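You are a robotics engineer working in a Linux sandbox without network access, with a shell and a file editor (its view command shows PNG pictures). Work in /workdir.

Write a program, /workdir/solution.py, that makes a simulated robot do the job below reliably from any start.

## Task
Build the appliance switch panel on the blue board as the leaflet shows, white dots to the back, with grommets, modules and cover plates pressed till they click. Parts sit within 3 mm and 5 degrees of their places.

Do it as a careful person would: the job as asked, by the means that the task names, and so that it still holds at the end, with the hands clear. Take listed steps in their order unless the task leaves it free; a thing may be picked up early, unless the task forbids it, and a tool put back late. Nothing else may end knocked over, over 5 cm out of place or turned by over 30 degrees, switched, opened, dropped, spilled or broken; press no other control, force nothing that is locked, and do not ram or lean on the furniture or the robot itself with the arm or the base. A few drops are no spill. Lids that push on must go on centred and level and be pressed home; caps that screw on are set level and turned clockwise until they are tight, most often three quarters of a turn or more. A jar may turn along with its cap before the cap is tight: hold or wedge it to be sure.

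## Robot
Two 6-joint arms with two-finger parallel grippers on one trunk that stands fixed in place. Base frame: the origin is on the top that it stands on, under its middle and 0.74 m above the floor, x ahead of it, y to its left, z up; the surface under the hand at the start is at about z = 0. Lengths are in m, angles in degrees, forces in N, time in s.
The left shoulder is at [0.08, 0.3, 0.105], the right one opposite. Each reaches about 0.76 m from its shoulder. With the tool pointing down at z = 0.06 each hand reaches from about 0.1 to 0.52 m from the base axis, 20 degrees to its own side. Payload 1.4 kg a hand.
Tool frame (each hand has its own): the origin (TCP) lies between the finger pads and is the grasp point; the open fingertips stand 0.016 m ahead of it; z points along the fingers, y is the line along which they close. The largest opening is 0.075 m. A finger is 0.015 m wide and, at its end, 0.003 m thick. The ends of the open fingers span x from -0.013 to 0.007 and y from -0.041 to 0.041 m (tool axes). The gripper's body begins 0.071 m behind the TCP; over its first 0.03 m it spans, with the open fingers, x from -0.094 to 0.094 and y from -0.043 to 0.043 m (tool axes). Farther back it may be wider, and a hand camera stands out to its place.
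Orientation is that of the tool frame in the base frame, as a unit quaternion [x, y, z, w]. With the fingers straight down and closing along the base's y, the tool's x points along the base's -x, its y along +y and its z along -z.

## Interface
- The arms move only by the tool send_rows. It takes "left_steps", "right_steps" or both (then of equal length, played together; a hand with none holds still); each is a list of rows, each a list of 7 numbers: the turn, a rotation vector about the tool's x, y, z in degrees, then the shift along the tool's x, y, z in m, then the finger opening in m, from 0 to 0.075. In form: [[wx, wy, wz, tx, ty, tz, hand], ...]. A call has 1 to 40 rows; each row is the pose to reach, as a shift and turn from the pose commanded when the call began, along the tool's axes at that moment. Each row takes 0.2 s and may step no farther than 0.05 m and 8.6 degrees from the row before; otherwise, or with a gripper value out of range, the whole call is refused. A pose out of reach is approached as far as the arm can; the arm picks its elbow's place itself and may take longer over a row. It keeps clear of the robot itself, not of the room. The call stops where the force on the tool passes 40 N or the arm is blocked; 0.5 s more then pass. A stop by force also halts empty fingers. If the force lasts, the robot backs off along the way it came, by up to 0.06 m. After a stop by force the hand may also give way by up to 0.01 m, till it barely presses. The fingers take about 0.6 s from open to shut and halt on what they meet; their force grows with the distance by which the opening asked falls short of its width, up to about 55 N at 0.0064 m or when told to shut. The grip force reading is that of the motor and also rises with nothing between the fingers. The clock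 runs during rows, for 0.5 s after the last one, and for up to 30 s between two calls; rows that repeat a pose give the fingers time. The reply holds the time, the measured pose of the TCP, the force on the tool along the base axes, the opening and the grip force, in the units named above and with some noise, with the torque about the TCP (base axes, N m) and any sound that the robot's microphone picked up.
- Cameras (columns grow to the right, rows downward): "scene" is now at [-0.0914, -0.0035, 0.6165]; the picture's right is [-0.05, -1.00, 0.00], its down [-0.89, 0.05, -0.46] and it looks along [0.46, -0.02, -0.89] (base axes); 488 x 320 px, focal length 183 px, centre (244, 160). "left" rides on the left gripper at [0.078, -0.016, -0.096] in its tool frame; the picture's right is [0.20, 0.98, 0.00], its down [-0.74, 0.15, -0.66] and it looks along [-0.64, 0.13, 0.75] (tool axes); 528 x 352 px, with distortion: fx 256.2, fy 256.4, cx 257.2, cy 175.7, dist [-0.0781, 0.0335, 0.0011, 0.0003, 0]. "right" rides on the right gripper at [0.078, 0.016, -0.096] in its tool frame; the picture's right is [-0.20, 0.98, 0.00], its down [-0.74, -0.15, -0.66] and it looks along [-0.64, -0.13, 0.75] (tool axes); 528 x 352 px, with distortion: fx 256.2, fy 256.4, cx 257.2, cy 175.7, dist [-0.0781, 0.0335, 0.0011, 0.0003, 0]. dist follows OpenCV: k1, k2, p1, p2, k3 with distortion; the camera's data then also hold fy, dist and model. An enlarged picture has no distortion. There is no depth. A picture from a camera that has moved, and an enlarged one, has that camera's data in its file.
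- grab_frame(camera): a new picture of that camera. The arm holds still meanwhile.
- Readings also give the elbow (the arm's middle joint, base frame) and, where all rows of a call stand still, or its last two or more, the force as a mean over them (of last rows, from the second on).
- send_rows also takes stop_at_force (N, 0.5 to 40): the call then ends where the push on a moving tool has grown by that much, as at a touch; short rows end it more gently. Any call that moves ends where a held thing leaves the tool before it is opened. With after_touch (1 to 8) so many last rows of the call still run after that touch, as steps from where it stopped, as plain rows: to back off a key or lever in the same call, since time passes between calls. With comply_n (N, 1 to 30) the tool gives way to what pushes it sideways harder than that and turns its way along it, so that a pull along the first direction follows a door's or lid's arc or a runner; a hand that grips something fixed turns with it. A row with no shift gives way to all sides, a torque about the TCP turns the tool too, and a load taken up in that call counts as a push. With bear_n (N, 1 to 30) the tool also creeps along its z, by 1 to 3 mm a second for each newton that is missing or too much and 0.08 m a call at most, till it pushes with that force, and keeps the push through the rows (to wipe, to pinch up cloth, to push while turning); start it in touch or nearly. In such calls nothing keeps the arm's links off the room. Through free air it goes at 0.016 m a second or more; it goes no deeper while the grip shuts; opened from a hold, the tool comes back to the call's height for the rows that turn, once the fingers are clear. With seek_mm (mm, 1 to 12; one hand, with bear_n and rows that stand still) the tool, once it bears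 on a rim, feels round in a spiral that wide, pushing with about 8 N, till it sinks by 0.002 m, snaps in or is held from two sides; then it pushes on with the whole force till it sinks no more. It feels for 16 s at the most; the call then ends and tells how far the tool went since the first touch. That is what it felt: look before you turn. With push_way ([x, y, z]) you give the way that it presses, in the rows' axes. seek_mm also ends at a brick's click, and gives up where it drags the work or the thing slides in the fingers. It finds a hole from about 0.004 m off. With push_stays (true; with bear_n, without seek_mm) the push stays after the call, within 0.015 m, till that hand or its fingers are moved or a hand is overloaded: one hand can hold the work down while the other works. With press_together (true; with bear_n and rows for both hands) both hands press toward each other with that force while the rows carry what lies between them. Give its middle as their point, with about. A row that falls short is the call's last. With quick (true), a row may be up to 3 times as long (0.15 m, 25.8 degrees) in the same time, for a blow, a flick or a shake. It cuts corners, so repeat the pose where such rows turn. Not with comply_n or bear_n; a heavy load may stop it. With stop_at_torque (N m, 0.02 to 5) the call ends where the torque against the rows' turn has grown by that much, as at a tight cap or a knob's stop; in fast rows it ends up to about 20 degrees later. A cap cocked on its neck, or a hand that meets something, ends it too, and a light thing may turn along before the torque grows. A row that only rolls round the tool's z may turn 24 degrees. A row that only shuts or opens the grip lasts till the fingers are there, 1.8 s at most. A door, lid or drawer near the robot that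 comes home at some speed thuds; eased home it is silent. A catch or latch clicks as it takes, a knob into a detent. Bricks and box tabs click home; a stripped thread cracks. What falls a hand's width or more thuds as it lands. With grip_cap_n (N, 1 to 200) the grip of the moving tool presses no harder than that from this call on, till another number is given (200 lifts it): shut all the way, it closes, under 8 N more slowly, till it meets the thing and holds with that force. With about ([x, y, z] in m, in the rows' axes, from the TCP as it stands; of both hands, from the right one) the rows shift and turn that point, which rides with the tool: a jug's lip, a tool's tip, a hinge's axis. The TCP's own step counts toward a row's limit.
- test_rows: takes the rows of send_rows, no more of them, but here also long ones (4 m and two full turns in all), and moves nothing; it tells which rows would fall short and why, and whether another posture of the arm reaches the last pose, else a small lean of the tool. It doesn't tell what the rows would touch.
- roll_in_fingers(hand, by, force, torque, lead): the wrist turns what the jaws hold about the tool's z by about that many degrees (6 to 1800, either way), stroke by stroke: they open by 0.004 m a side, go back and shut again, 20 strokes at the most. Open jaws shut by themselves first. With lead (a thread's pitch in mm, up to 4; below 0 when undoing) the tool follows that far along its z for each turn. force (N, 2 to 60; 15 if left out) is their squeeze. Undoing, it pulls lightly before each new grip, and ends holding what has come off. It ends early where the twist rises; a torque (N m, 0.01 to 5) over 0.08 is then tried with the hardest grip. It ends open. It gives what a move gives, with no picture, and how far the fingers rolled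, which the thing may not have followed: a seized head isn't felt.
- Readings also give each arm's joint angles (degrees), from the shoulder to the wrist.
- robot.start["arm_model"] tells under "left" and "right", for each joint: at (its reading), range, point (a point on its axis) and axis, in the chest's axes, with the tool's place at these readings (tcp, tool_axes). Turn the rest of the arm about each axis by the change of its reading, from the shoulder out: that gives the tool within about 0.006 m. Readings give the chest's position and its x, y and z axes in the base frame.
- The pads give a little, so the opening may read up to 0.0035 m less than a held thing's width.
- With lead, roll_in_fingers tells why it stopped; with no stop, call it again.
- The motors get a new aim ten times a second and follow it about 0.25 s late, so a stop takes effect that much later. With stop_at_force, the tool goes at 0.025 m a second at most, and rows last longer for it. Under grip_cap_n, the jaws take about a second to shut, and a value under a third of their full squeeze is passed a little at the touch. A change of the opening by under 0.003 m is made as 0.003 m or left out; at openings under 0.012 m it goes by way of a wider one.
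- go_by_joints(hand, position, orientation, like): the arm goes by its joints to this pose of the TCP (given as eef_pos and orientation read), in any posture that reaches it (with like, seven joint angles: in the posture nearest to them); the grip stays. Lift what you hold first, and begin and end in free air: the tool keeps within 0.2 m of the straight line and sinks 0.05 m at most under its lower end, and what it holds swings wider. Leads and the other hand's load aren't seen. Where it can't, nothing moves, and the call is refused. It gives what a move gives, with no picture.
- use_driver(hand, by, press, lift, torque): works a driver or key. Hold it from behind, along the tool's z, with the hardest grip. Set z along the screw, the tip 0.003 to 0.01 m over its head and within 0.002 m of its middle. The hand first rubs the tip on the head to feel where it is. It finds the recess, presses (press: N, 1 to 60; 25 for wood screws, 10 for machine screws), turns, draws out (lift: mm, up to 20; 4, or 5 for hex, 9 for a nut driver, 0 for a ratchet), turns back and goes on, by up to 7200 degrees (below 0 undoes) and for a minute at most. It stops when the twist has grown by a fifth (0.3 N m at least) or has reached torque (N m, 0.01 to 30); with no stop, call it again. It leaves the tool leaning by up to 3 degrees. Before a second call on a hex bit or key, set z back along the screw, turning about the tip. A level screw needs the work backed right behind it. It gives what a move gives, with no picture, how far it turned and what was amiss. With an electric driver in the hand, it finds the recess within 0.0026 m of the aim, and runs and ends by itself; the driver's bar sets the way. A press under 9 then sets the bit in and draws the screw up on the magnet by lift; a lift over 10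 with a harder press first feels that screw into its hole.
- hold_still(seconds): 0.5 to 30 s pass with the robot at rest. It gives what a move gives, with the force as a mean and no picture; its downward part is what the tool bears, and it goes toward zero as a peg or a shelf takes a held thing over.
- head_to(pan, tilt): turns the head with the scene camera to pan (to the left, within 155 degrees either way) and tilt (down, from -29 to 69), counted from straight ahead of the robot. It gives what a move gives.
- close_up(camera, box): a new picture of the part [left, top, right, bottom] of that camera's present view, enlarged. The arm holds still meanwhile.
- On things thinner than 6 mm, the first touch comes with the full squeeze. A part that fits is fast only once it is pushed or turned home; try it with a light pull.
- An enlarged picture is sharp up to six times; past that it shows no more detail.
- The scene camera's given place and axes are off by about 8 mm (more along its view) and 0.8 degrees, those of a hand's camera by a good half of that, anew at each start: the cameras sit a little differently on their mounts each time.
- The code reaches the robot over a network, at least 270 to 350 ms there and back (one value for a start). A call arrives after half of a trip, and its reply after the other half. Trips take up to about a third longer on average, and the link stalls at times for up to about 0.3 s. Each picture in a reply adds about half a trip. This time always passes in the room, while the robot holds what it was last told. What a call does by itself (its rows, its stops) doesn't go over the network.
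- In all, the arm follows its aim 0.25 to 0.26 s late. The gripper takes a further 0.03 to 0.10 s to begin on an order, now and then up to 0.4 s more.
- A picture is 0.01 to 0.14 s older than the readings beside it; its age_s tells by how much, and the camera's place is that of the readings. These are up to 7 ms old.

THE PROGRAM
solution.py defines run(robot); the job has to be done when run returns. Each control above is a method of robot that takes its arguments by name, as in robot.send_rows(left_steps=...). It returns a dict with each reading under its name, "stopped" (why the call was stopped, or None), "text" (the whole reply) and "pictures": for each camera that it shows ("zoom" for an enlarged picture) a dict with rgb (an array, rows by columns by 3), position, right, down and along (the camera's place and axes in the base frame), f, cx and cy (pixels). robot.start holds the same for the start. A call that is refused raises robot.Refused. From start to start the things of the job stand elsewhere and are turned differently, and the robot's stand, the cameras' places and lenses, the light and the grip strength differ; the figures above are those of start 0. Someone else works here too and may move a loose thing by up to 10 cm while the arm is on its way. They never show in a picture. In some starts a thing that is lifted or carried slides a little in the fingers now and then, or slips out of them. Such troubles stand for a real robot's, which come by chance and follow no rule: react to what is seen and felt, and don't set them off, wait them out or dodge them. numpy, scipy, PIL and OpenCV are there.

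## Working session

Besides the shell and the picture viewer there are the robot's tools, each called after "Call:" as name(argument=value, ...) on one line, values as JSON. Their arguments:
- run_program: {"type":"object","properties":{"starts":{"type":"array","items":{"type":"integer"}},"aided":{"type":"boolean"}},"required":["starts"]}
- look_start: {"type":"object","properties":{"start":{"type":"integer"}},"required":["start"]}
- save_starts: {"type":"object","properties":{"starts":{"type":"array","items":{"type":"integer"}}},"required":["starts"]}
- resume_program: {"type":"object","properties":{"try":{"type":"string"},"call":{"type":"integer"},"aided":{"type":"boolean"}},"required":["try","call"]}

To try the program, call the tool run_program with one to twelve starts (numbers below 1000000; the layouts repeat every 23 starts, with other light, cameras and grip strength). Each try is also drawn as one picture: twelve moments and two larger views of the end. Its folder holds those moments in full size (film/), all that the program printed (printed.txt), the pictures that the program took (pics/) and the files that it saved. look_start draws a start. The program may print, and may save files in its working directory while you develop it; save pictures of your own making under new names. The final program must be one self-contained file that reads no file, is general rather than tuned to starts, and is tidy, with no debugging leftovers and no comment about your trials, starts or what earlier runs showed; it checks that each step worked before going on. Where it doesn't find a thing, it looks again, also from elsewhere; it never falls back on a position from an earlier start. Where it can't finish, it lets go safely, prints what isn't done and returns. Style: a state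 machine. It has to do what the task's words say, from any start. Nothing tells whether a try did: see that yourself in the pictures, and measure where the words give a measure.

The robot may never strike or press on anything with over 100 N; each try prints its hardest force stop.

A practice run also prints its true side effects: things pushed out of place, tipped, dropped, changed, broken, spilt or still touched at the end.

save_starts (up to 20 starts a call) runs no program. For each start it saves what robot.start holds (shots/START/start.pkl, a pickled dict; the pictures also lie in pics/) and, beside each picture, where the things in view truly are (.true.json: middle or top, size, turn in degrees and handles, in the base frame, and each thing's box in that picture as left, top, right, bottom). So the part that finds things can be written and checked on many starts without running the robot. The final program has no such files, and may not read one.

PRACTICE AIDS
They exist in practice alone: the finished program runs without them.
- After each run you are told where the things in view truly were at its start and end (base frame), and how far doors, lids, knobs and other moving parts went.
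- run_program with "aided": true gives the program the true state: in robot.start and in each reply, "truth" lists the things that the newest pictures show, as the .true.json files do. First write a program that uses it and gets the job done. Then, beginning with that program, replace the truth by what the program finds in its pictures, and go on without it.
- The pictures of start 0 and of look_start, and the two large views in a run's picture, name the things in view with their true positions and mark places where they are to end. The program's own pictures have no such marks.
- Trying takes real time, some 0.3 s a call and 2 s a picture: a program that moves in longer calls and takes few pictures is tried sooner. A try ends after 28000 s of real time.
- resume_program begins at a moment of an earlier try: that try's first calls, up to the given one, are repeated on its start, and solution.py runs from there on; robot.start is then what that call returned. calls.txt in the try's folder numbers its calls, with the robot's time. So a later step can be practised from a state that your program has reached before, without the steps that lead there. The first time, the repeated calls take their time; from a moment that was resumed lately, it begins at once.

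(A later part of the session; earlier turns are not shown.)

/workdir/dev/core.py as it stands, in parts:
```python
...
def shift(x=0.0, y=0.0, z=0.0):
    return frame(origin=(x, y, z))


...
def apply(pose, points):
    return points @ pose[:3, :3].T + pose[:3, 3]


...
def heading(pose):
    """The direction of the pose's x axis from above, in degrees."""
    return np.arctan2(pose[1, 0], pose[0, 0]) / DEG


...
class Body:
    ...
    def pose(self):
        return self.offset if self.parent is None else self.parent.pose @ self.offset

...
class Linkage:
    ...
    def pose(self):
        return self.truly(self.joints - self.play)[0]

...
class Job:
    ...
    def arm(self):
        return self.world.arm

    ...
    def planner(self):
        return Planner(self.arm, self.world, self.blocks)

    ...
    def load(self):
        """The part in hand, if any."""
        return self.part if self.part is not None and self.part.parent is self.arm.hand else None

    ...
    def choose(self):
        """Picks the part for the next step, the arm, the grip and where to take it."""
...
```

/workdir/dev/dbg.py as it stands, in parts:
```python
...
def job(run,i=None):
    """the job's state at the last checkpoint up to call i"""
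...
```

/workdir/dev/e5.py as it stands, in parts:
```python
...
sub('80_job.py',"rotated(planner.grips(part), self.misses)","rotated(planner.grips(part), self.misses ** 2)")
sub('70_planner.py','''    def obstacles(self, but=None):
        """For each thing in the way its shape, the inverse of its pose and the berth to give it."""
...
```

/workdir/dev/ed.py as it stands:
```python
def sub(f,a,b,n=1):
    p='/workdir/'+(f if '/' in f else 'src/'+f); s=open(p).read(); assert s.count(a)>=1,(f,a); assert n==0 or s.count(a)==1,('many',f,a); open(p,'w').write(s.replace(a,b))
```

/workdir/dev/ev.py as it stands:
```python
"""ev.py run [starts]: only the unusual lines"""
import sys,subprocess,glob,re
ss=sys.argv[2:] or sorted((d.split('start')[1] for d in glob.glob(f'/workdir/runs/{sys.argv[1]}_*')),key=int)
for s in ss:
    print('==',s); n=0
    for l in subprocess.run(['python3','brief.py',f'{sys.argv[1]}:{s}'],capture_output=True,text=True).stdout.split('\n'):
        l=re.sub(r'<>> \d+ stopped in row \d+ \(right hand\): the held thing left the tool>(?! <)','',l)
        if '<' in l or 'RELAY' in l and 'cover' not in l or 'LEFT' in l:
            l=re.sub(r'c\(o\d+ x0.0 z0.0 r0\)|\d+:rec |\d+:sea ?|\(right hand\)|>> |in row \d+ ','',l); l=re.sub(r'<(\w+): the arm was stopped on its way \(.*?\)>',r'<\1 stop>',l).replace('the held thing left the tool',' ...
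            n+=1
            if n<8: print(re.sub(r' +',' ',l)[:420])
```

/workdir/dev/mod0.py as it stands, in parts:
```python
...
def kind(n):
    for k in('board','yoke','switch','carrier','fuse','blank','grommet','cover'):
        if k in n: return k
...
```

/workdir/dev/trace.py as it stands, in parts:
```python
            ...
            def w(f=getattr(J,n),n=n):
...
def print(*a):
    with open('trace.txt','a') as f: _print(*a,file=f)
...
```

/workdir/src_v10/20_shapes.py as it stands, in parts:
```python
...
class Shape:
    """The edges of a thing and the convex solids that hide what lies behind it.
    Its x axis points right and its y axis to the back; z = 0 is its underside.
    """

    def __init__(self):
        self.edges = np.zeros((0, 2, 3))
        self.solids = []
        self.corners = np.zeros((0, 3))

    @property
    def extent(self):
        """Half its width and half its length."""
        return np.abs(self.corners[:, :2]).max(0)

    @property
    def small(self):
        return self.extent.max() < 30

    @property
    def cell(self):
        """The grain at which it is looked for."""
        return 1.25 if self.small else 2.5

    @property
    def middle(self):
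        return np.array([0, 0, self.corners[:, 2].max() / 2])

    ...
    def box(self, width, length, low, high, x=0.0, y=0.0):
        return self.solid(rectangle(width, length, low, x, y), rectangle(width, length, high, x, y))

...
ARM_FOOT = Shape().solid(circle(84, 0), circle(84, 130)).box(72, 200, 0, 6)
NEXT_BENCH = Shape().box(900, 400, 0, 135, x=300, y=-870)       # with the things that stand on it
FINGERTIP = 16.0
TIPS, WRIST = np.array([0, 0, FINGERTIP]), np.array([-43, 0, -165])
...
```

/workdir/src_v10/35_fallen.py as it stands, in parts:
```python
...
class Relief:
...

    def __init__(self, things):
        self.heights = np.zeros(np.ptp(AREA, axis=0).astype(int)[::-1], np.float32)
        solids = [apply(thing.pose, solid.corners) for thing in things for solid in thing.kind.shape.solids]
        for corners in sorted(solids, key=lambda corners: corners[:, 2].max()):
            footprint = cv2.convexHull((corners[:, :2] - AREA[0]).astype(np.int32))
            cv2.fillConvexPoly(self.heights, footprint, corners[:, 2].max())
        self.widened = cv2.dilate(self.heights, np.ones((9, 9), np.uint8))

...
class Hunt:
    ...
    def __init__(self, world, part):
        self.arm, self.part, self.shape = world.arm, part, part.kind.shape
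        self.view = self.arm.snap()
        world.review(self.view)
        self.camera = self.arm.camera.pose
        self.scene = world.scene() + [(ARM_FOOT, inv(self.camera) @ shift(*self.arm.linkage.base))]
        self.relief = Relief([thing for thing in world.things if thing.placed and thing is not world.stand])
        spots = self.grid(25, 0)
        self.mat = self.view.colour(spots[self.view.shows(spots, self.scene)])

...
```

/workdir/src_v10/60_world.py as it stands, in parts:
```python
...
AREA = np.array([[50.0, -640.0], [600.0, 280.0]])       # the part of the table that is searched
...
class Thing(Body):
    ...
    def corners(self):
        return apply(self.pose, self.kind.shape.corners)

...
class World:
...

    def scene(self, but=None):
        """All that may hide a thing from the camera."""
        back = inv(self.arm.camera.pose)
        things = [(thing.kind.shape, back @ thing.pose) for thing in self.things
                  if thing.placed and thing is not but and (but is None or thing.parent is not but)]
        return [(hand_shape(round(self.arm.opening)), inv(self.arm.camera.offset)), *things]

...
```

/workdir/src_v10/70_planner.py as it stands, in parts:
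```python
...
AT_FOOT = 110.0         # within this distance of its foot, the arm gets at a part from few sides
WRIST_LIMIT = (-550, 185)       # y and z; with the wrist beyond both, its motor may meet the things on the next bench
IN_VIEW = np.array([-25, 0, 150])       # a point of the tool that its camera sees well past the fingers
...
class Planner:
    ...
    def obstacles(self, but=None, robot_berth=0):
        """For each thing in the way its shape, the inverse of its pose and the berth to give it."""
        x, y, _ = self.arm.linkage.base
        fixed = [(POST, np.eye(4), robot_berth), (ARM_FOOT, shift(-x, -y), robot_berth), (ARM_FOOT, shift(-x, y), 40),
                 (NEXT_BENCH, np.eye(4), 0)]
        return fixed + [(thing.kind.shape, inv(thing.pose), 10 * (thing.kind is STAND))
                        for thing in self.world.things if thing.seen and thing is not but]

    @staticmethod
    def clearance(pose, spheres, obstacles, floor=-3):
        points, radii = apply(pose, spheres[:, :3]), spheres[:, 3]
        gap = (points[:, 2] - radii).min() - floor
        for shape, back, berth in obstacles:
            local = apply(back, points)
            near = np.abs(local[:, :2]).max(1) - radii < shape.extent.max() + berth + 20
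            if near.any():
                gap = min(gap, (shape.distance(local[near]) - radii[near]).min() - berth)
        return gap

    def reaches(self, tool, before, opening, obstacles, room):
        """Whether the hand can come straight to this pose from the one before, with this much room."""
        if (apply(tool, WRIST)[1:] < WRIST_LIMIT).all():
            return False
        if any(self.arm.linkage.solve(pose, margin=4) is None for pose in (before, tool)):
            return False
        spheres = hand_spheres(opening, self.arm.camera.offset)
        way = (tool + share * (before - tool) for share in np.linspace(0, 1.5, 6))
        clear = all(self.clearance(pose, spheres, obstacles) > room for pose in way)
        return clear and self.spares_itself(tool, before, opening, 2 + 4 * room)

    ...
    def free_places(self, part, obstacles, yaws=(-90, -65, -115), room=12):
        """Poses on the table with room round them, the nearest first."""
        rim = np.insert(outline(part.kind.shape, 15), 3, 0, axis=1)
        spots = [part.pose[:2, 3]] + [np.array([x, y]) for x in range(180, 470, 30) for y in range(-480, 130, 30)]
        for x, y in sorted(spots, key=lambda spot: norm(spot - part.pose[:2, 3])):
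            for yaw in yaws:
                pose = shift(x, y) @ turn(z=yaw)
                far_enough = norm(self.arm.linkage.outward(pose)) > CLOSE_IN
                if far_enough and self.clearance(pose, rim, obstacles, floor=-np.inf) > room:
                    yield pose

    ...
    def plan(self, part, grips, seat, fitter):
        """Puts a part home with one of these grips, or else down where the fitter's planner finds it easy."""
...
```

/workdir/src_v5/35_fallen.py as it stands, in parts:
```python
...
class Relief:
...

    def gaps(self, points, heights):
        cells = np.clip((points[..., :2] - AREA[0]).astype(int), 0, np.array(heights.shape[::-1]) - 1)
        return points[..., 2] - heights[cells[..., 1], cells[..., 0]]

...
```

```bash
cd /workdir/dev; export OMP_NUM_THREADS=1; ls ../shots | tr '\n' ' '; python3 - <<'E'
from dbg import *
import json
for run in ['042:161','042:162','042:141','042:142','042:143','042:144','044:145','044:146','044:147','044:148','044:149','044:150','044:151','042:152','042:153','042:154','044:155','044:156','044:157']:
    s=int(run.split(':')[1]); J=job(run,400); w=J.world
    P=[]
    for f in glob.glob('/workdir/shots/%d/pics/*.true.json'%(s%23)):
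        d=json.load(open(f)); d=d if isinstance(d,list) else d.get('things',d)
        P+=[(t.get('name')[:14],t.get('middle')) for t in d if 'walnut' in str(t.get('name'))]
    print(s%23,'board',w.board.pose[:2,3].round(),'stand',w.stand.seen,w.stand.pose[:2,3].round(),round(heading(w.stand.pose)),sorted(P)[:1])
E
grep -n "AREA" ../src/*.py | cut -c1-170
```

```text
0 1 10 11 12 13 14 15 16 17 18 19 2 3 4 5 6 7 8 9 0 board [ 315. -134.] stand True [ 544. -128.] -89 []
1 board [ 375. -152.] stand True [ 552. -187.] -91 []
3 board [ 330. -129.] stand True [543. -76.] -91 []
4 board [ 360. -139.] stand True [ 543. -153.] -94 []
5 board [ 347. -121.] stand True [ 484. -234.] -89 []
6 board [ 346. -128.] stand True [ 537. -131.] -89 []
7 board [ 320. -143.] stand True [ 546. -151.] -93 []
8 board [ 326. -131.] stand True [ 541. -109.] -88 []
9 board [ 272. -144.] stand True [ 503. -256.] -83 []
10 board [ 339. -155.] stand True [ 544. -147.] -92 []
11 board [ 303. -130.] stand True [ 529. -116.] -89 []
12 board [ 300. -123.] stand True [ 534. -137.] -89 []
13 board [ 317. -136.] stand True [ 531. -267.] -91 []
14 board [ 312. -144.] stand True [ 535. -124.] -88 []
15 board [ 312. -135.] stand True [ 544. -105.] -91 []
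16 board [ 327. -128.] stand True [ 545. -100.] -90 []
17 board [330. -89.] stand True [531. -87.] -90 []
18 board [321. -96.] stand True [ 554. -127.] -89 []
19 board [ 320. -213.] stand True [ 549. -238.] -90 []
../src/35_fallen.py:113:        self.heights = np.zeros(np.ptp(AREA, axis=0).astype(int)[::-1], np.float32)
../src/35_fallen.py:116:            footprint = cv2.convexHull((corners[:, :2] - AREA[0]).astype(np.int32))
../src/35_fallen.py:122:        cells = np.clip((points[..., :2] - AREA[0]).astype(int), 0, np.array(heights.shape[::-1]) - 1)
../src/35_fallen.py:156:        xs, ys = (np.arange(*ends + step / 2, step) for ends in AREA.T)
../src/60_world.py:3:AREA = np.array([[50.0, -640.0], [600.0, 280.0]])       # the part of the table that is searched
../src/60_world.py:175:                   for pose in view.spot(self.arm.camera.pose, kind, AREA)
```

```bash
cd /workdir/dev; export OMP_NUM_THREADS=1; python3 - <<'E'
from ed import sub
sub('60_world.py',"AREA = np.array([[50.0, -640.0], [600.0, 280.0]])       # the part of the table that is searched",
"AREA = np.array([[50.0, -505.0], [600.0, 415.0]])       # the work place, with y counted from the board")
sub('60_world.py','''    def scene(self, but=None):''','''    @property
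    def line(self):
        """The board's y, by which the work place is laid out."""
        return self.board.pose[1, 3]

    @property
    def area(self):
        return AREA + (0, self.line)

    def scene(self, but=None):''')
sub('60_world.py',"kind, AREA)","kind, self.area)")
sub('35_fallen.py','''    def __init__(self, things):
        self.heights = np.zeros(np.ptp(AREA, axis=0).astype(int)[::-1], np.float32)
''','''    def __init__(self, things, area):
        self.corner = area[0]
        self.heights = np.zeros(np.ptp(area, axis=0).astype(int)[::-1], np.float32)
''')
sub('35_fallen.py',"(corners[:, :2] - AREA[0])","(corners[:, :2] - self.corner)")
sub('35_fallen.py','''    @staticmethod
    def gaps(points, heights):
        cells = np.clip((points[..., :2] - AREA[0])''','''    def gaps(self, points, heights):
        cells = np.clip((points[..., :2] - self.corner)''')
sub('35_fallen.py',"        self.arm, self.part, self.shape = world.arm, part, part.kind.shape\n","        self.arm, self.area, self.part, self.shape = world.arm, world.area, part, part.kind.shape\n")
sub('35_fallen.py',"if thing.placed and thing is not world.stand])","if thing.placed and thing is not world.stand], self.area)")
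sub('35_fallen.py',"for ends in AREA.T","for ends in self.area.T")
sub('20_shapes.py',"NEXT_BENCH = Shape().box(900, 400, 0, 135, x=300, y=-870)       # with the things that stand on it",
"NEXT_BENCH = Shape().box(900, 400, 0, 135, x=300, y=-730)       # with the things on it; y counts from the board")
sub('70_planner.py',"(NEXT_BENCH, np.eye(4), 0)]","(NEXT_BENCH, shift(y=-self.world.line), 0)]")
sub('70_planner.py',"WRIST_LIMIT = (-550, 185)       # y and z; with the wrist beyond both, its motor may meet the things on the next bench",
"WRIST_LIMIT = (-412, 185)       # y from the board, and z; below both, the wrist may meet the things on the next bench")
sub('70_planner.py',"if (apply(tool, WRIST)[1:] < WRIST_LIMIT).all():","if (apply(shift(y=-self.world.line) @ tool, WRIST)[1:] < WRIST_LIMIT).all():")
sub('70_planner.py',"""        spots = [part.pose[:2, 3]] + [np.array([x, y]) for x in range(180, 470, 30) for y in range(-480, 130, 30)]
""","""        grid = itertools.product(range(180, 470, 30), self.world.line + np.arange(-345, 260, 30))
        spots = [part.pose[:2, 3], *np.array(list(grid))]
""")
E
python3 build.py rec.py opt.py trace.py; awk 'length>120{print FILENAME": "FNR}' ../src/*.py; python3 hre.py 042:161 2; python3 - <<'E'
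from dbg import *
J=job('044:157',300); print(J.world.area); J.arm.allows=lambda p:True; J.arm.grip=lambda o:None
print(J.choose(),J.part,J.plan.on_board)
p=[t for t in J.world.things if t.colour=='brown'][0]; print([x[:2,3] for x in list(J.planner.free_places(p,J.planner.obstacles(p)))[:200:40]])
E
```

```text
465 2.47 t180 z-0.1 s0.92 | 2.03 t160 z0.0 s0.59
473 2.64 t180 z0.1 s0.94 | 2.40 t1 z-6.3 s0.82
[[  50.   -718.57]
 [ 600.    201.43]]
State.APPROACH green switch True
[array([ 351.13, -549.43]), array([ 240.  , -498.57]), array([ 180.  , -558.57]), array([420.  , -78.57]), array([240.  , -18.57])]
```

```bash
cd /workdir/dev; export OMP_NUM_THREADS=1; grep -c "leant" ../runs/044*/trace.txt | grep -v ":0"; python3 ev.py 044 2>&1 | cut -c1-150 | grep -v "cover has jammed" | head -70
```

```text
== 145
== 146
613 brown carrier at [ 163. -421. -0.] c(o28 x0.2 z0.5 r0) 630:ali... 637:ins (1.1 2.0 12.2) <INSERT: the brown carrier has jammed> 649:ali... 658:ins
892 red carrier at [ 138. -313. -0.] side -165 lean 44 RELAY 913:set 
== 147
93 black grommet at [ 181. -490. -0.] <APPROACH: the black grommet is not where it was> 
825 brass cover at [527. 75. -0.] lean 10 RELAY LEFT c(o59 x0.3 z-1.1 r0) 843:set 859:swa 
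== 148
791 red carrier at [ 148. -279. -0.] side 180 lean 44 RELAY c(o28 x-0.2 z0.8 r1) 808:set 
== 149
== 150
655 red carrier at [ 226. -262. -0.] c(o28 x1.1 z-0.1 r0) 670:ali... 675:ins (-1.0 -2.1 12.8) <INSERT: the red carrier has jammed> 685:ali... 691:ins 
== 151
147 steel yoke at [211. 100. -0.] <APPROACH: the steel yoke is not where it was> 
== 155
== 156
282 blue switch at [ 326. -453. 0.] side 180 c(o35 x0.2 z-0.0 r0) 299:ali... 306:ins (1.1 1.3 19.1) <INSERT: the blue switch has jammed> 319:ali... 32
341 yellow switch at [ 300. -338. 0.] <APPROACH: the yellow switch is not where it was> 
== 157
582 brown carrier at [ 352. -548. -0.] side 180 c(o28 x-0.2 z-0.2 r0) 603:ali... 611:ins (1.8 -0.1 12.7) <INSERT: the brown carrier has jammed> 623:al
== 161
352 black grommet at [ 119. -365. 0.] side -45 lean 37 RELAY c(o24 x-2.5 z-0.8 r1) 369:set 
983 brown carrier at [ 151. -267. -0.] lean 19 RELAY c(o28 x-0.5 z-0.7 r0) 998:set 
== 184
356 black grommet at [ 118. -365. 0.] side -45 lean 37 RELAY c(o25 x-0.1 z-1.0 r1) 371:set 
804 white fuse at [ 322. -490. 0.] side 180 lean 10 c(o35 x-0.3 z0.1 r0) 823:ali... 828:ins (0.0 0.7 2.3) SNAP F20 <843 OOR: row 1 (row 1: the arm can
1010 brown carrier at [ 152. -267. -0.] lean 19 RELAY c(o28 x0.8 z-0.6 r0) 1026:set 
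```

Call:
run_program(starts=[20,21,22,43,44,45,178,179,180])

```text
start 20: the program ran to its end; ended at 1469 s after 873 calls; force stops 0; side effects: none; picture: runs/045_start20/film.png
truly, at the start (base frame, m): blue mounting board middle [0.349, -0.134, 0.033], turned -86.0 degrees; grid yoke middle [0.135, 0.055, 0.004], turned -89.0 degrees; grid yoke middle [0.291, 0.117, 0.004], turned -72.0 degrees; brown fuse carrier middle [0.185, -0.291, 0.011], turned -124.0 degrees; black fuse carrier middle [0.198, -0.198, 0.011], turned -112.0 degrees; brass cover plate middle [0.398, 0.076, 0.008], turned -101.0 degrees; cable grommet middle [0.453, -0.275, 0.008], turned -90.0 degrees; brass cover plate middle [0.549, 0.063, 0.008], turned -80.0 degrees; red switch module middle [0.487, -0.339, 0.019], turned -90.0 degrees; green switch module middle [0.308, -0.29, 0.019], turned -102.0 degrees; blue switch module middle [0.464, -0.402, 0.019], turned -119.0 degrees; yellow switch module middle [0.369, -0.349, 0.019], turned -85.0 degrees; grey blank module middle [0.387, -0.3, 0.018], turned -100.0 degrees; white fuse module middle [0.303, -0.381, 0.018], turned -83.0 degrees; white fuse module middle [0.376, -0.41, 0.018], turned -82.0 degrees; white fuse module middle [0.349, -0.46, 0.018], turned -95.0 degrees
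truly, at the end (base frame, m): blue mounting board middle [0.349, -0.135, 0.033], turned -86.0 degrees; brown fuse carrier middle [0.308, -0.124, 0.078], turned -86.0 degrees; black fuse carrier middle [0.31, -0.152, 0.078], turned -86.0 degrees; red fuse carrier middle [0.311, -0.18, 0.078], turned -86.0 degrees; brass cover plate middle [0.389, -0.132, 0.064], turned -86.0 degrees; brass cover plate middle [0.309, -0.137, 0.064], turned -86.0 degrees; red switch module middle [0.386, -0.09, 0.063], turned -85.0 degrees; green switch module middle [0.388, -0.118, 0.063], turned -85.0 degrees; blue switch module middle [0.39, -0.146, 0.063], turned -85.0 degrees; yellow switch module middle [0.392, -0.173, 0.063], turned -85.0 degrees; grey blank module middle [0.306, -0.096, 0.062], turned -85.0 degrees; white fuse module middle [0.308, -0.124, 0.062], turned -86.0 degrees; white fuse module middle [0.312, -0.179, 0.062], turned -86.0 degrees; white fuse module middle [0.31, -0.151, 0.062], turned -86.0 degrees; walnut parquet block middle [0.23, 0.3, 0.009], turned -90.0 degrees; black sample frame middle [0.326, 0.54, 0.018], turned -90.0 degrees
fitted 17 calls 873

start 21: the program ran to its end; ended at 1316 s after 914 calls; force stops 0; side effects: none; picture: runs/045_start21/film.png
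truly, at the start (base frame, m): blue mounting board middle [0.367, -0.235, 0.033], turned -89.0 degrees; grid yoke middle [0.134, -0.03, 0.004], turned -112.0 degrees; grid yoke middle [0.309, -0.011, 0.004], turned -102.0 degrees; black fuse carrier middle [0.167, -0.261, 0.011], turned -65.0 degrees; red fuse carrier middle [0.228, -0.37, 0.011], turned -108.0 degrees; cable grommet middle [0.113, -0.484, 0.008], turned -83.0 degrees; brass cover plate middle [0.398, -0.006, 0.008], turned -94.0 degrees; cable grommet middle [0.469, -0.372, 0.008], turned -105.0 degrees; brass cover plate middle [0.483, 0.01, 0.008], turned -87.0 degrees; red switch module middle [0.416, -0.449, 0.019], turned -91.0 degrees; green switch module middle [0.32, -0.38, 0.019], turned -101.0 degrees; blue switch module middle [0.493, -0.441, 0.019], turned -121.0 degrees; yellow switch module middle [0.32, -0.503, 0.019], turned -95.0 degrees; grey blank module middle [0.402, -0.403, 0.018], turned -90.0 degrees; white fuse module middle [0.296, -0.442, 0.018], turned -97.0 degrees; white fuse module middle [0.39, -0.509, 0.018], turned -69.0 degrees
truly, at the end (base frame, m): blue mounting board middle [0.367, -0.236, 0.033], turned -89.0 degrees; grid yoke middle [0.407, -0.235, 0.06], turned -89.0 degrees; brown fuse carrier middle [0.326, -0.223, 0.078], turned -89.0 degrees; black fuse carrier middle [0.327, -0.251, 0.078], turned -88.0 degrees; red fuse carrier middle [0.327, -0.278, 0.078], turned -90.0 degrees; brass cover plate middle [0.407, -0.235, 0.064], turned -89.0 degrees; brass cover plate middle [0.327, -0.236, 0.064], turned -89.0 degrees; red switch module middle [0.406, -0.193, 0.063], turned -89.0 degrees; green switch module middle [0.407, -0.221, 0.063],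 turned -89.0 degrees; blue switch module middle [0.407, -0.249, 0.063], turned -89.0 degrees; yellow switch module middle [0.408, -0.277, 0.063], turned -89.0 degrees; grey blank module middle [0.326, -0.194, 0.062], turned -89.0 degrees; white fuse module middle [0.327, -0.222, 0.062], turned -89.0 degrees; white fuse module middle [0.328, -0.278, 0.062], turned -89.0 degrees; white fuse module middle [0.327, -0.25, 0.062], turned -89.0 degrees; black sample frame middle [0.326, 0.44, 0.018], turned -90.0 degrees
fitted 17 calls 914

start 22: the program ran to its end; ended at 1508 s after 1045 calls; force stops 0; side effects: none; picture: runs/045_start22/film.png
truly, at the start (base frame, m): blue mounting board middle [0.35, -0.118, 0.033], turned -90.0 degrees; grid yoke middle [0.127, 0.028, 0.004], turned -118.0 degrees; grid yoke middle [0.239, 0.083, 0.004], turned -98.0 degrees; brown fuse carrier middle [0.155, -0.302, 0.011], turned -70.0 degrees; black fuse carrier middle [0.188, -0.222, 0.011], turned -112.0 degrees; red fuse carrier middle [0.232, -0.277, 0.011], turned -129.0 degrees; brass cover plate middle [0.4, 0.075, 0.008], turned -90.0 degrees; cable grommet middle [0.511, -0.213, 0.008], turned -94.0 degrees; brass cover plate middle [0.478, 0.081, 0.008], turned -90.0 degrees; red switch module middle [0.442, -0.349, 0.019], turned -104.0 degrees; green switch module middle [0.306, -0.277, 0.019], turned -93.0 degrees; blue switch module middle [0.421, -0.47, 0.019], turned -103.0 degrees; yellow switch module middle [0.323, -0.386, 0.019], turned -90.0 degrees; grey blank module middle [0.375, -0.265, 0.018], turned -91.0 degrees; white fuse module middle [0.354, -0.336, 0.018], turned -98.0 degrees; white fuse module middle [0.442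, -0.415, 0.018], turned -86.0 degrees
truly, at the end (base frame, m): blue mounting board middle [0.35, -0.118, 0.033], turned -90.0 degrees; brown fuse carrier middle [0.309, -0.105, 0.078], turned -91.0 degrees; black fuse carrier middle [0.31, -0.133, 0.078], turned -89.0 degrees; red fuse carrier middle [0.31, -0.161, 0.078], turned -89.0 degrees; brass cover plate middle [0.39, -0.118, 0.064], turned -89.0 degrees; brass cover plate middle [0.31, -0.119, 0.064], turned -90.0 degrees; red switch module middle [0.39, -0.076, 0.063], turned -90.0 degrees; green switch module middle [0.39, -0.104, 0.063], turned -89.0 degrees; blue switch module middle [0.39, -0.132, 0.063], turned -89.0 degrees; yellow switch module middle [0.39, -0.16, 0.063], turned -90.0 degrees; grey blank module middle [0.31, -0.077, 0.062], turned -90.0 degrees; white fuse module middle [0.31, -0.133, 0.062], turned -90.0 degrees; white fuse module middle [0.31, -0.161, 0.062], turned -90.0 degrees; white fuse module middle [0.31, -0.105, 0.062], turned -90.0 degrees; walnut parquet block middle [0.23, 0.3, 0.009], turned -90.0 degrees; black sample frame middle [0.326, 0.54, 0.018], turned -90.0 degrees
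fitted 17 calls 1045

start 43: the program ran to its end; ended at 1452 s after 884 calls; force stops 0; side effects: none; picture: runs/045_start43/film.png
truly, at the start (base frame, m): blue mounting board middle [0.349, -0.134, 0.033], turned -86.0 degrees; grid yoke middle [0.135, 0.055, 0.004], turned -89.0 degrees; grid yoke middle [0.291, 0.117, 0.004], turned -72.0 degrees; brown fuse carrier middle [0.185, -0.291, 0.011], turned -124.0 degrees; black fuse carrier middle [0.198, -0.198, 0.011], turned -112.0 degrees; brass cover plate middle [0.398, 0.076, 0.008], turned -101.0 degrees; cable grommet middle [0.453, -0.275, 0.008], turned -90.0 degrees; brass cover plate middle [0.549, 0.063, 0.008], turned -80.0 degrees; red switch module middle [0.487, -0.339, 0.019], turned -90.0 degrees; green switch module middle [0.308, -0.29, 0.019], turned -102.0 degrees; blue switch module middle [0.464, -0.402, 0.019], turned -119.0 degrees; yellow switch module middle [0.369, -0.349, 0.019], turned -85.0 degrees; grey blank module middle [0.387, -0.3, 0.018], turned -100.0 degrees; white fuse module middle [0.303, -0.381, 0.018], turned -83.0 degrees; white fuse module middle [0.376, -0.41, 0.018], turned -82.0 degrees; white fuse module middle [0.349, -0.46, 0.018], turned -95.0 degrees
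truly, at the end (base frame, m): blue mounting board middle [0.349, -0.134, 0.033], turned -86.0 degrees; brown fuse carrier middle [0.307, -0.124, 0.078], turned -85.0 degrees; black fuse carrier middle [0.31, -0.152, 0.078], turned -86.0 degrees; red fuse carrier middle [0.311, -0.179, 0.078], turned -86.0 degrees; brass cover plate middle [0.388, -0.132, 0.064], turned -86.0 degrees; brass cover plate middle [0.309, -0.137, 0.064], turned -86.0 degrees; red switch module middle [0.385, -0.09, 0.063], turned -86.0 degrees; green switch module middle [0.387, -0.118, 0.063], turned -86.0 degrees; blue switch module middle [0.39, -0.146, 0.063], turned -86.0 degrees; yellow switch module middle [0.392, -0.173, 0.063], turned -86.0 degrees; grey blank module middle [0.306, -0.095, 0.062], turned -86.0 degrees; white fuse module middle [0.308, -0.123, 0.062], turned -86.0 degrees; white fuse module middle [0.312, -0.179, 0.062], turned -86.0 degrees; white fuse module middle [0.31, -0.151, 0.062], turned -86.0 degrees; walnut parquet block middle [0.23, 0.3, 0.009], turned -90.0 degrees; black sample frame middle [0.326, 0.54, 0.018], turned -90.0 degrees
fitted 17 calls 884

start 44: the program ran to its end; ended at 1531 s after 984 calls; force stops 0; side effects: none; picture: runs/045_start44/film.png
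truly, at the start (base frame, m): blue mounting board middle [0.367, -0.235, 0.033], turned -89.0 degrees; grid yoke middle [0.134, -0.03, 0.004], turned -112.0 degrees; grid yoke middle [0.309, -0.011, 0.004], turned -102.0 degrees; black fuse carrier middle [0.167, -0.261, 0.011], turned -65.0 degrees; red fuse carrier middle [0.228, -0.37, 0.011], turned -108.0 degrees; brass cover plate middle [0.398, -0.006, 0.008], turned -94.0 degrees; cable grommet middle [0.469, -0.372, 0.008], turned -105.0 degrees; brass cover plate middle [0.483, 0.01, 0.008], turned -87.0 degrees; red switch module middle [0.416, -0.449, 0.019], turned -91.0 degrees; green switch module middle [0.32, -0.38, 0.019], turned -101.0 degrees; blue switch module middle [0.493, -0.441, 0.019], turned -121.0 degrees; yellow switch module middle [0.32, -0.503, 0.019], turned -95.0 degrees; grey blank module middle [0.402, -0.403, 0.018], turned -90.0 degrees; white fuse module middle [0.296, -0.442, 0.018], turned -97.0 degrees; white fuse module middle [0.39, -0.509, 0.018], turned -69.0 degrees; white fuse module middle [0.303, -0.568, 0.018], turned -126.0 degrees
truly, at the end (base frame, m): blue mounting board middle [0.367, -0.235, 0.033], turned -89.0 degrees; brown fuse carrier middle [0.326, -0.222, 0.078], turned -89.0 degrees; black fuse carrier middle [0.327, -0.25, 0.078], turned -88.0 degrees; red fuse carrier middle [0.327, -0.278, 0.078], turned -89.0 degrees; brass cover plate middle [0.407, -0.235, 0.064], turned -89.0 degrees; brass cover plate middle [0.327, -0.236, 0.064], turned -89.0 degrees; red switch module middle [0.406, -0.193, 0.063], turned -89.0 degrees; green switch module middle [0.407, -0.221, 0.063], turned -89.0 degrees; blue switch module middle [0.407, -0.249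, 0.063], turned -89.0 degrees; yellow switch module middle [0.408, -0.277, 0.063], turned -89.0 degrees; grey blank module middle [0.326, -0.194, 0.062], turned -89.0 degrees; white fuse module middle [0.327, -0.222, 0.062], turned -89.0 degrees; white fuse module middle [0.328, -0.278, 0.062], turned -89.0 degrees; white fuse module middle [0.327, -0.25, 0.062], turned -89.0 degrees; black sample frame middle [0.326, 0.44, 0.018], turned -90.0 degrees; walnut parquet block middle [0.23, 0.2, 0.009], turned -90.0 degrees
fitted 17 calls 984

start 45: the program ran to its end; ended at 1416 s after 941 calls; force stops 0; side effects: none; picture: runs/045_start45/film.png
truly, at the start (base frame, m): blue mounting board middle [0.35, -0.118, 0.033], turned -90.0 degrees; grid yoke middle [0.127, 0.028, 0.004], turned -118.0 degrees; grid yoke middle [0.239, 0.083, 0.004], turned -98.0 degrees; brown fuse carrier middle [0.155, -0.302, 0.011], turned -70.0 degrees; black fuse carrier middle [0.188, -0.222, 0.011], turned -112.0 degrees; red fuse carrier middle [0.232, -0.277, 0.011], turned -129.0 degrees; brass cover plate middle [0.4, 0.075, 0.008], turned -90.0 degrees; cable grommet middle [0.511, -0.213, 0.008], turned -94.0 degrees; brass cover plate middle [0.478, 0.081, 0.008], turned -90.0 degrees; red switch module middle [0.442, -0.349, 0.019], turned -104.0 degrees; green switch module middle [0.306, -0.277, 0.019], turned -93.0 degrees; blue switch module middle [0.421, -0.47, 0.019], turned -103.0 degrees; yellow switch module middle [0.323, -0.386, 0.019], turned -90.0 degrees; grey blank module middle [0.375, -0.265, 0.018], turned -91.0 degrees; white fuse module middle [0.354, -0.336, 0.018], turned -98.0 degrees; white fuse module middle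 [0.442, -0.415, 0.018], turned -86.0 degrees
truly, at the end (base frame, m): blue mounting board middle [0.35, -0.119, 0.033], turned -90.0 degrees; brown fuse carrier middle [0.309, -0.105, 0.078], turned -90.0 degrees; black fuse carrier middle [0.31, -0.133, 0.078], turned -90.0 degrees; red fuse carrier middle [0.309, -0.16, 0.078], turned -89.0 degrees; brass cover plate middle [0.39, -0.118, 0.064], turned -89.0 degrees; brass cover plate middle [0.31, -0.119, 0.064], turned -89.0 degrees; red switch module middle [0.39, -0.076, 0.063], turned -89.0 degrees; green switch module middle [0.39, -0.104, 0.063], turned -89.0 degrees; blue switch module middle [0.39, -0.132, 0.063], turned -90.0 degrees; yellow switch module middle [0.39, -0.16, 0.063], turned -89.0 degrees; grey blank module middle [0.31, -0.077, 0.062], turned -89.0 degrees; white fuse module middle [0.31, -0.133, 0.062], turned -90.0 degrees; white fuse module middle [0.31, -0.161, 0.062], turned -90.0 degrees; white fuse module middle [0.31, -0.105, 0.062], turned -90.0 degrees; walnut parquet block middle [0.23, 0.3, 0.009], turned -90.0 degrees; black sample frame middle [0.326, 0.54, 0.018], turned -90.0 degrees
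fitted 17 calls 941

start 178: the program ran to its end; ended at 1551 s after 1053 calls; force stops 0; side effects: none; picture: runs/045_start178/film.png
truly, at the start (base frame, m): blue mounting board middle [0.346, -0.088, 0.033], turned -86.0 degrees; grid yoke middle [0.171, 0.109, 0.004], turned -106.0 degrees; grid yoke middle [0.277, 0.162, 0.004], turned -101.0 degrees; brown fuse carrier middle [0.286, -0.374, 0.011], turned -109.0 degrees; black fuse carrier middle [0.208, -0.24, 0.011], turned -67.0 degrees; red fuse carrier middle [0.119, -0.201, 0.011], turned -80.0 degrees; brass cover plate middle [0.392, 0.16, 0.008], turned -91.0 degrees; cable grommet middle [0.453, -0.241, 0.008], turned -99.0 degrees; brass cover plate middle [0.487, 0.134, 0.008], turned -91.0 degrees; red switch module middle [0.404, -0.298, 0.019], turned -68.0 degrees; green switch module middle [0.296, -0.242, 0.019], turned -80.0 degrees; yellow switch module middle [0.179, -0.299, 0.019], turned -119.0 degrees; grey blank module middle [0.372, -0.237, 0.018], turned -109.0 degrees; white fuse module middle [0.308, -0.302, 0.018], turned -83.0 degrees; white fuse module middle [0.43, -0.375, 0.018], turned -98.0 degrees; white fuse module middle [0.364, -0.404, 0.018], turned -109.0 degrees
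truly, at the end (base frame, m): blue mounting board middle [0.345, -0.089, 0.033], turned -86.0 degrees; brown fuse carrier middle [0.305, -0.077, 0.078], turned -86.0 degrees; black fuse carrier middle [0.306, -0.105, 0.078], turned -86.0 degrees; red fuse carrier middle [0.309, -0.133, 0.078], turned -86.0 degrees; brass cover plate middle [0.385, -0.086, 0.064], turned -86.0 degrees; brass cover plate middle [0.305, -0.091, 0.064], turned -86.0 degrees; red switch module middle [0.383, -0.044, 0.063], turned -86.0 degrees; green switch module middle [0.384, -0.072, 0.063], turned -86.0 degrees; blue switch module middle [0.386, -0.1, 0.063], turned -86.0 degrees; yellow switch module middle [0.388, -0.128, 0.063], turned -86.0 degrees; grey blank module middle [0.303, -0.049, 0.062], turned -86.0 degrees; white fuse module middle [0.305, -0.077, 0.062], turned -86.0 degrees; white fuse module middle [0.308, -0.133, 0.062], turned -86.0 degrees; white fuse module middle [0.306, -0.105, 0.062], turned -87.0 degrees; walnut parquet block middle [0.23, 0.35, 0.009], turned -90.0 degrees; walnut parquet block middle [0.3, 0.35, 0.009], turned -90.0 degrees
fitted 17 calls 1053

start 179: the program ran to its end; ended at 1385 s after 931 calls; force stops 0; side effects: none; picture: runs/045_start179/film.png
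truly, at the start (base frame, m): blue mounting board middle [0.312, -0.099, 0.033], turned -86.0 degrees; grid yoke middle [0.126, 0.062, 0.004], turned -87.0 degrees; grid yoke middle [0.231, 0.151, 0.004], turned -86.0 degrees; brown fuse carrier middle [0.345, -0.239, 0.011], turned -90.0 degrees; black fuse carrier middle [0.149, -0.198, 0.011], turned -108.0 degrees; red fuse carrier middle [0.163, -0.272, 0.011], turned -91.0 degrees; brass cover plate middle [0.397, 0.143, 0.008], turned -86.0 degrees; cable grommet middle [0.462, -0.155, 0.008], turned -84.0 degrees; brass cover plate middle [0.49, 0.112, 0.008], turned -95.0 degrees; red switch module middle [0.391, -0.296, 0.019], turned -102.0 degrees; green switch module middle [0.294, -0.242, 0.019], turned -90.0 degrees; blue switch module middle [0.317, -0.455, 0.019], turned -82.0 degrees; yellow switch module middle [0.291, -0.34, 0.019], turned -80.0 degrees; grey blank module middle [0.405, -0.246, 0.018], turned -89.0 degrees; white fuse module middle [0.291, -0.289, 0.018], turned -97.0 degrees; white fuse module middle [0.491, -0.292, 0.018], turned -80.0 degrees
truly, at the end (base frame, m): blue mounting board middle [0.312, -0.099, 0.033], turned -86.0 degrees; brown fuse carrier middle [0.271, -0.087, 0.078], turned -85.0 degrees; black fuse carrier middle [0.273, -0.115, 0.078], turned -86.0 degrees; red fuse carrier middle [0.275, -0.144, 0.078], turned -85.0 degrees; brass cover plate middle [0.352, -0.096, 0.064], turned -85.0 degrees; brass cover plate middle [0.272, -0.102, 0.064], turned -86.0 degrees; red switch module middle [0.349, -0.054, 0.063], turned -86.0 degrees; green switch module middle [0.351, -0.082, 0.063], turned -86.0 degrees; blue switch module middle [0.353, -0.11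, 0.063], turned -86.0 degrees; yellow switch module middle [0.355, -0.137, 0.063], turned -85.0 degrees; grey blank module middle [0.269, -0.06, 0.062], turned -85.0 degrees; white fuse module middle [0.271, -0.088, 0.062], turned -85.0 degrees; white fuse module middle [0.275, -0.143, 0.062], turned -85.0 degrees; white fuse module middle [0.273, -0.116, 0.062], turned -86.0 degrees; walnut parquet block middle [0.23, 0.35, 0.009], turned -90.0 degrees; walnut parquet block middle [0.3, 0.35, 0.009], turned -90.0 degrees
fitted 17 calls 931

start 180: the program ran to its end; ended at 1671 s after 1059 calls; force stops 0; side effects: none; picture: runs/045_start180/film.png
truly, at the start (base frame, m): blue mounting board middle [0.319, -0.219, 0.033], turned -91.0 degrees; grid yoke middle [0.124, -0.097, 0.004], turned -53.0 degrees; grid yoke middle [0.299, -0.011, 0.004], turned -82.0 degrees; brown fuse carrier middle [0.345, -0.555, 0.011], turned -53.0 degrees; black fuse carrier middle [0.251, -0.358, 0.011], turned -103.0 degrees; cable grommet middle [0.277, -0.572, 0.008], turned -120.0 degrees; brass cover plate middle [0.406, 0.013, 0.008], turned -83.0 degrees; cable grommet middle [0.487, -0.398, 0.008], turned -92.0 degrees; brass cover plate middle [0.496, -0.018, 0.008], turned -86.0 degrees; red switch module middle [0.419, -0.438, 0.019], turned -60.0 degrees; green switch module middle [0.311, -0.356, 0.019], turned -92.0 degrees; blue switch module middle [0.443, -0.498, 0.019], turned -94.0 degrees; yellow switch module middle [0.323, -0.505, 0.019], turned -104.0 degrees; grey blank module middle [0.489, -0.27, 0.018], turned -127.0 degrees; white fuse module middle [0.289, -0.447, 0.018], turned -109.0 degrees; white fuse module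 middle [0.383, -0.497, 0.018], turned -90.0 degrees
truly, at the end (base frame, m): blue mounting board middle [0.319, -0.219, 0.033], turned -91.0 degrees; grid yoke middle [0.359, -0.22, 0.06], turned -91.0 degrees; grid yoke middle [0.279, -0.218, 0.06], turned -91.0 degrees; brown fuse carrier middle [0.279, -0.205, 0.078], turned -90.0 degrees; black fuse carrier middle [0.279, -0.233, 0.078], turned -90.0 degrees; red fuse carrier middle [0.278, -0.26, 0.078], turned 90.0 degrees; brass cover plate middle [0.359, -0.22, 0.064], turned -91.0 degrees; brass cover plate middle [0.279, -0.219, 0.064], turned -92.0 degrees; red switch module middle [0.36, -0.178, 0.063], turned -91.0 degrees; green switch module middle [0.359, -0.206, 0.063], turned -90.0 degrees; blue switch module middle [0.359, -0.234, 0.063], turned -91.0 degrees; yellow switch module middle [0.358, -0.262, 0.063], turned -90.0 degrees; grey blank module middle [0.28, -0.177, 0.062], turned -91.0 degrees; white fuse module middle [0.279, -0.205, 0.062], turned -90.0 degrees; white fuse module middle [0.279, -0.233, 0.062], turned -91.0 degrees; white fuse module middle [0.278, -0.261, 0.062], turned -90.0 degrees
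fitted 17 calls 1059
```

```bash
cd /workdir; grep -n "red carrier" runs/045_start180/trace.txt | cut -c1-200; awk '/approach red carrier/{f=1} f' runs/045_start180/trace.txt | cut -c1-170 | head -48
```

```text
3:   missing ['red carrier']
222:[742 t1148] approach red carrier at [ 123. -401.   -0.] side 180 lean 19
228:RECOVER: the red carrier has slipped out
238:[793 t1217] approach red carrier at [ 141. -503.   23.] side -90 lean 135 RELAY FALLEN t179 w18 pick45 put45 ->t90 [ 233. -532.]
251:[834 t1280] approach red carrier at [ 233. -536.   10.] side -90 lean 45 RELAY FALLEN t80 w18 pick35 put45 ->t0 [ 210. -558.]
264:[879 t1355] approach red carrier at [ 210. -557.   -0.] side 0 lean 0
265:APPROACH: the red carrier is not where it was
270:[893 t1386] approach red carrier at [ 195. -615.    0.] side 180 lean 0
[742 t1148] approach red carrier at [ 123. -401.   -0.] side 180 lean 19
[752 t1163] grasp 
[755 t1167] carry open 28.0 in hand [-0.1  -0.26 -0.27 -0.27  0.18 -0.41]
   >> 756 stopped in row 4 (right hand): the held thing left the tool; the commanded pose is now the measured one
CARRY: stopped in row 4 (right hand): the held thing left the tool; the commanded pose is now the measured one
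[757 t1170] recover 
RECOVER: the red carrier has slipped out
[758 t1172] search 
   missing []
[758 t1172] choose 
[758 t1172] hunt 
L764 1.76 t179 1.57 t173 @139,-503,8
L772 1.92 t179 1.74 t167 @140,-503,11
[773 t1189] search 
   missing []
[773 t1189] choose 
[793 t1217] approach red carrier at [ 141. -503.   23.] side -90 lean 135 RELAY FALLEN t179 w18 pick45 put45 ->t90 [ 233. -532.]
[802 t1234] grasp 
[805 t1238] carry open 17.8 in hand [-0.06 -0.17  0.35  0.31 -1.18  0.34]
[809 t1248] set_down 
[816 t1259] search 
   missing []
[816 t1259] choose 
[816 t1259] hunt 
L824 1.94 t79 @242,-532,11
L833 2.02 t63 1.92 t80 @243,-530,16
[834 t1280] search 
   missing []
[834 t1280] choose 
[834 t1280] approach red carrier at [ 233. -536.   10.] side -90 lean 45 RELAY FALLEN t80 w18 pick35 put45 ->t0 [ 210. -558.]
[845 t1308] grasp 
[848 t1311] carry open 18.2 in hand [-0.32 -0.2  -0.58 -0.73  0.28  0.65]
[852 t1320] set_down 
[860 t1332] search 
   missing []
[860 t1332] choose 
[860 t1332] hunt 
L868 2.06 t1 1.89 t6 1.87 t7 @209,-556,10
L877 2.00 t1 1.83 t11 1.81 t7 @209,-557,10
[879 t1355] search 
   missing []
[879 t1355] choose 
[879 t1355] approach red carrier at [ 210. -557.   -0.] side 0 lean 0
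APPROACH: the red carrier is not where it was
[886 t1374] recover 
[887 t1376] search 
   missing []
[893 t1386] choose 
```

```bash
cd /workdir/dev; export OMP_NUM_THREADS=1; grep -c "leant" ../runs/045*/trace.txt | grep -v ":0"; python3 ev.py 045 2>&1 | cut -c1-150 | grep -v "cover has jammed" | head -60
```

```text
== 20
102 black grommet at [ 205. -452. -0.] <APPROACH: the black grommet is not where it was> 
239 steel yoke at [285. 90. 0.] <APPROACH: the steel yoke is not where it was> 
794 brass cover at [538. 55. -0.] side 180 lean 29 RELAY LEFT c(o58 x-0.2 z-0.2 r0) 813:set 823:swa 
== 21
352 yellow switch at [ 332. -492. 0.] side 180 c(o35 x-0.8 z-0.7 r0) 369:ali.... 389:ins (2.5 0.8 19.5) <INSERT: the yellow switch has jammed> 404:ali
749 red carrier at [ 236. -361. 0.] <APPROACH: the red carrier is not where it was> 
763 red carrier at [ 212. -297. 0.] side 180 c(o28 x-0.8 z-0.6 r1) 781:ali... 788:ins (2.0 0.1 12.2) <INSERT: the red carrier has jammed> 801:ali... 8
== 22
== 43
== 44
 0:pre <missing ['brown carrier']>
147 steel yoke at [136. -25. 0.] c(o49 x-0.3 z-0.5 r0) <165 stopped : LEFT-TOOL> <CARRY: stopped : LEFT-TOOL> <RECOVER: the steel yoke has slipped out
213 steel yoke at [ 408. -215. 56.] RELAY FALLEN t0 w50 pick0 put0 ->t0 [ 180. -513.] c(o49 x-0.6 z-0.4 r0) 229:set 235:hun <L243 2.31 t1 @180,-512,4>
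253 steel yoke at [ 179. -513. -0.] <APPROACH: the steel yoke is not where it was> 
== 45
== 178
702 black carrier at [ 190. -243. -0.] c(o28 x0.3 z0.5 r0) 721:ali... 726:ins (1.3 -1.1 12.0) <INSERT: the black carrier has jammed> 738:ali... 743:in
== 179
== 180
 0:pre <missing ['red carrier']>
660 black carrier at [ 253. -352. -0.] c(o28 x0.1 z0.2 r0) 677:ali.... 688:ins (-0.3 -1.0 11.8) <INSERT: the black carrier has jammed> 698:ali... 703:
742 red carrier at [ 123. -401. -0.] side 180 lean 19 c(o28 x-0.3 z-0.4 r0) <756 stopped : LEFT-TOOL> <CARRY: stopped : LEFT-TOOL> <RECOVER: the red c
793 red carrier at [ 141. -503. 23.] side -90 lean 135 RELAY FALLEN t179 w18 pick45 put45 ->t90 [ 233. -532.] c(o18 x0.3 z0.3 r0) 809:set 816:hun <L82
834 red carrier at [ 233. -536. 10.] side -90 lean 45 RELAY FALLEN t80 w18 pick35 put45 ->t0 [ 210. -558.] c(o18 x-0.7 z0.7 r1) 852:set 860:hun <L868 
879 red carrier at [ 210. -557. -0.] <APPROACH: the red carrier is not where it was> 
927 brass cover at [403. 22. -0.] lean 6 c(o58 x0.8 z-1.5 r0) <948 stopped : LEFT-TOOL> <CARRY: stopped : LEFT-TOOL> <RECOVER: the brass cover has sli
```

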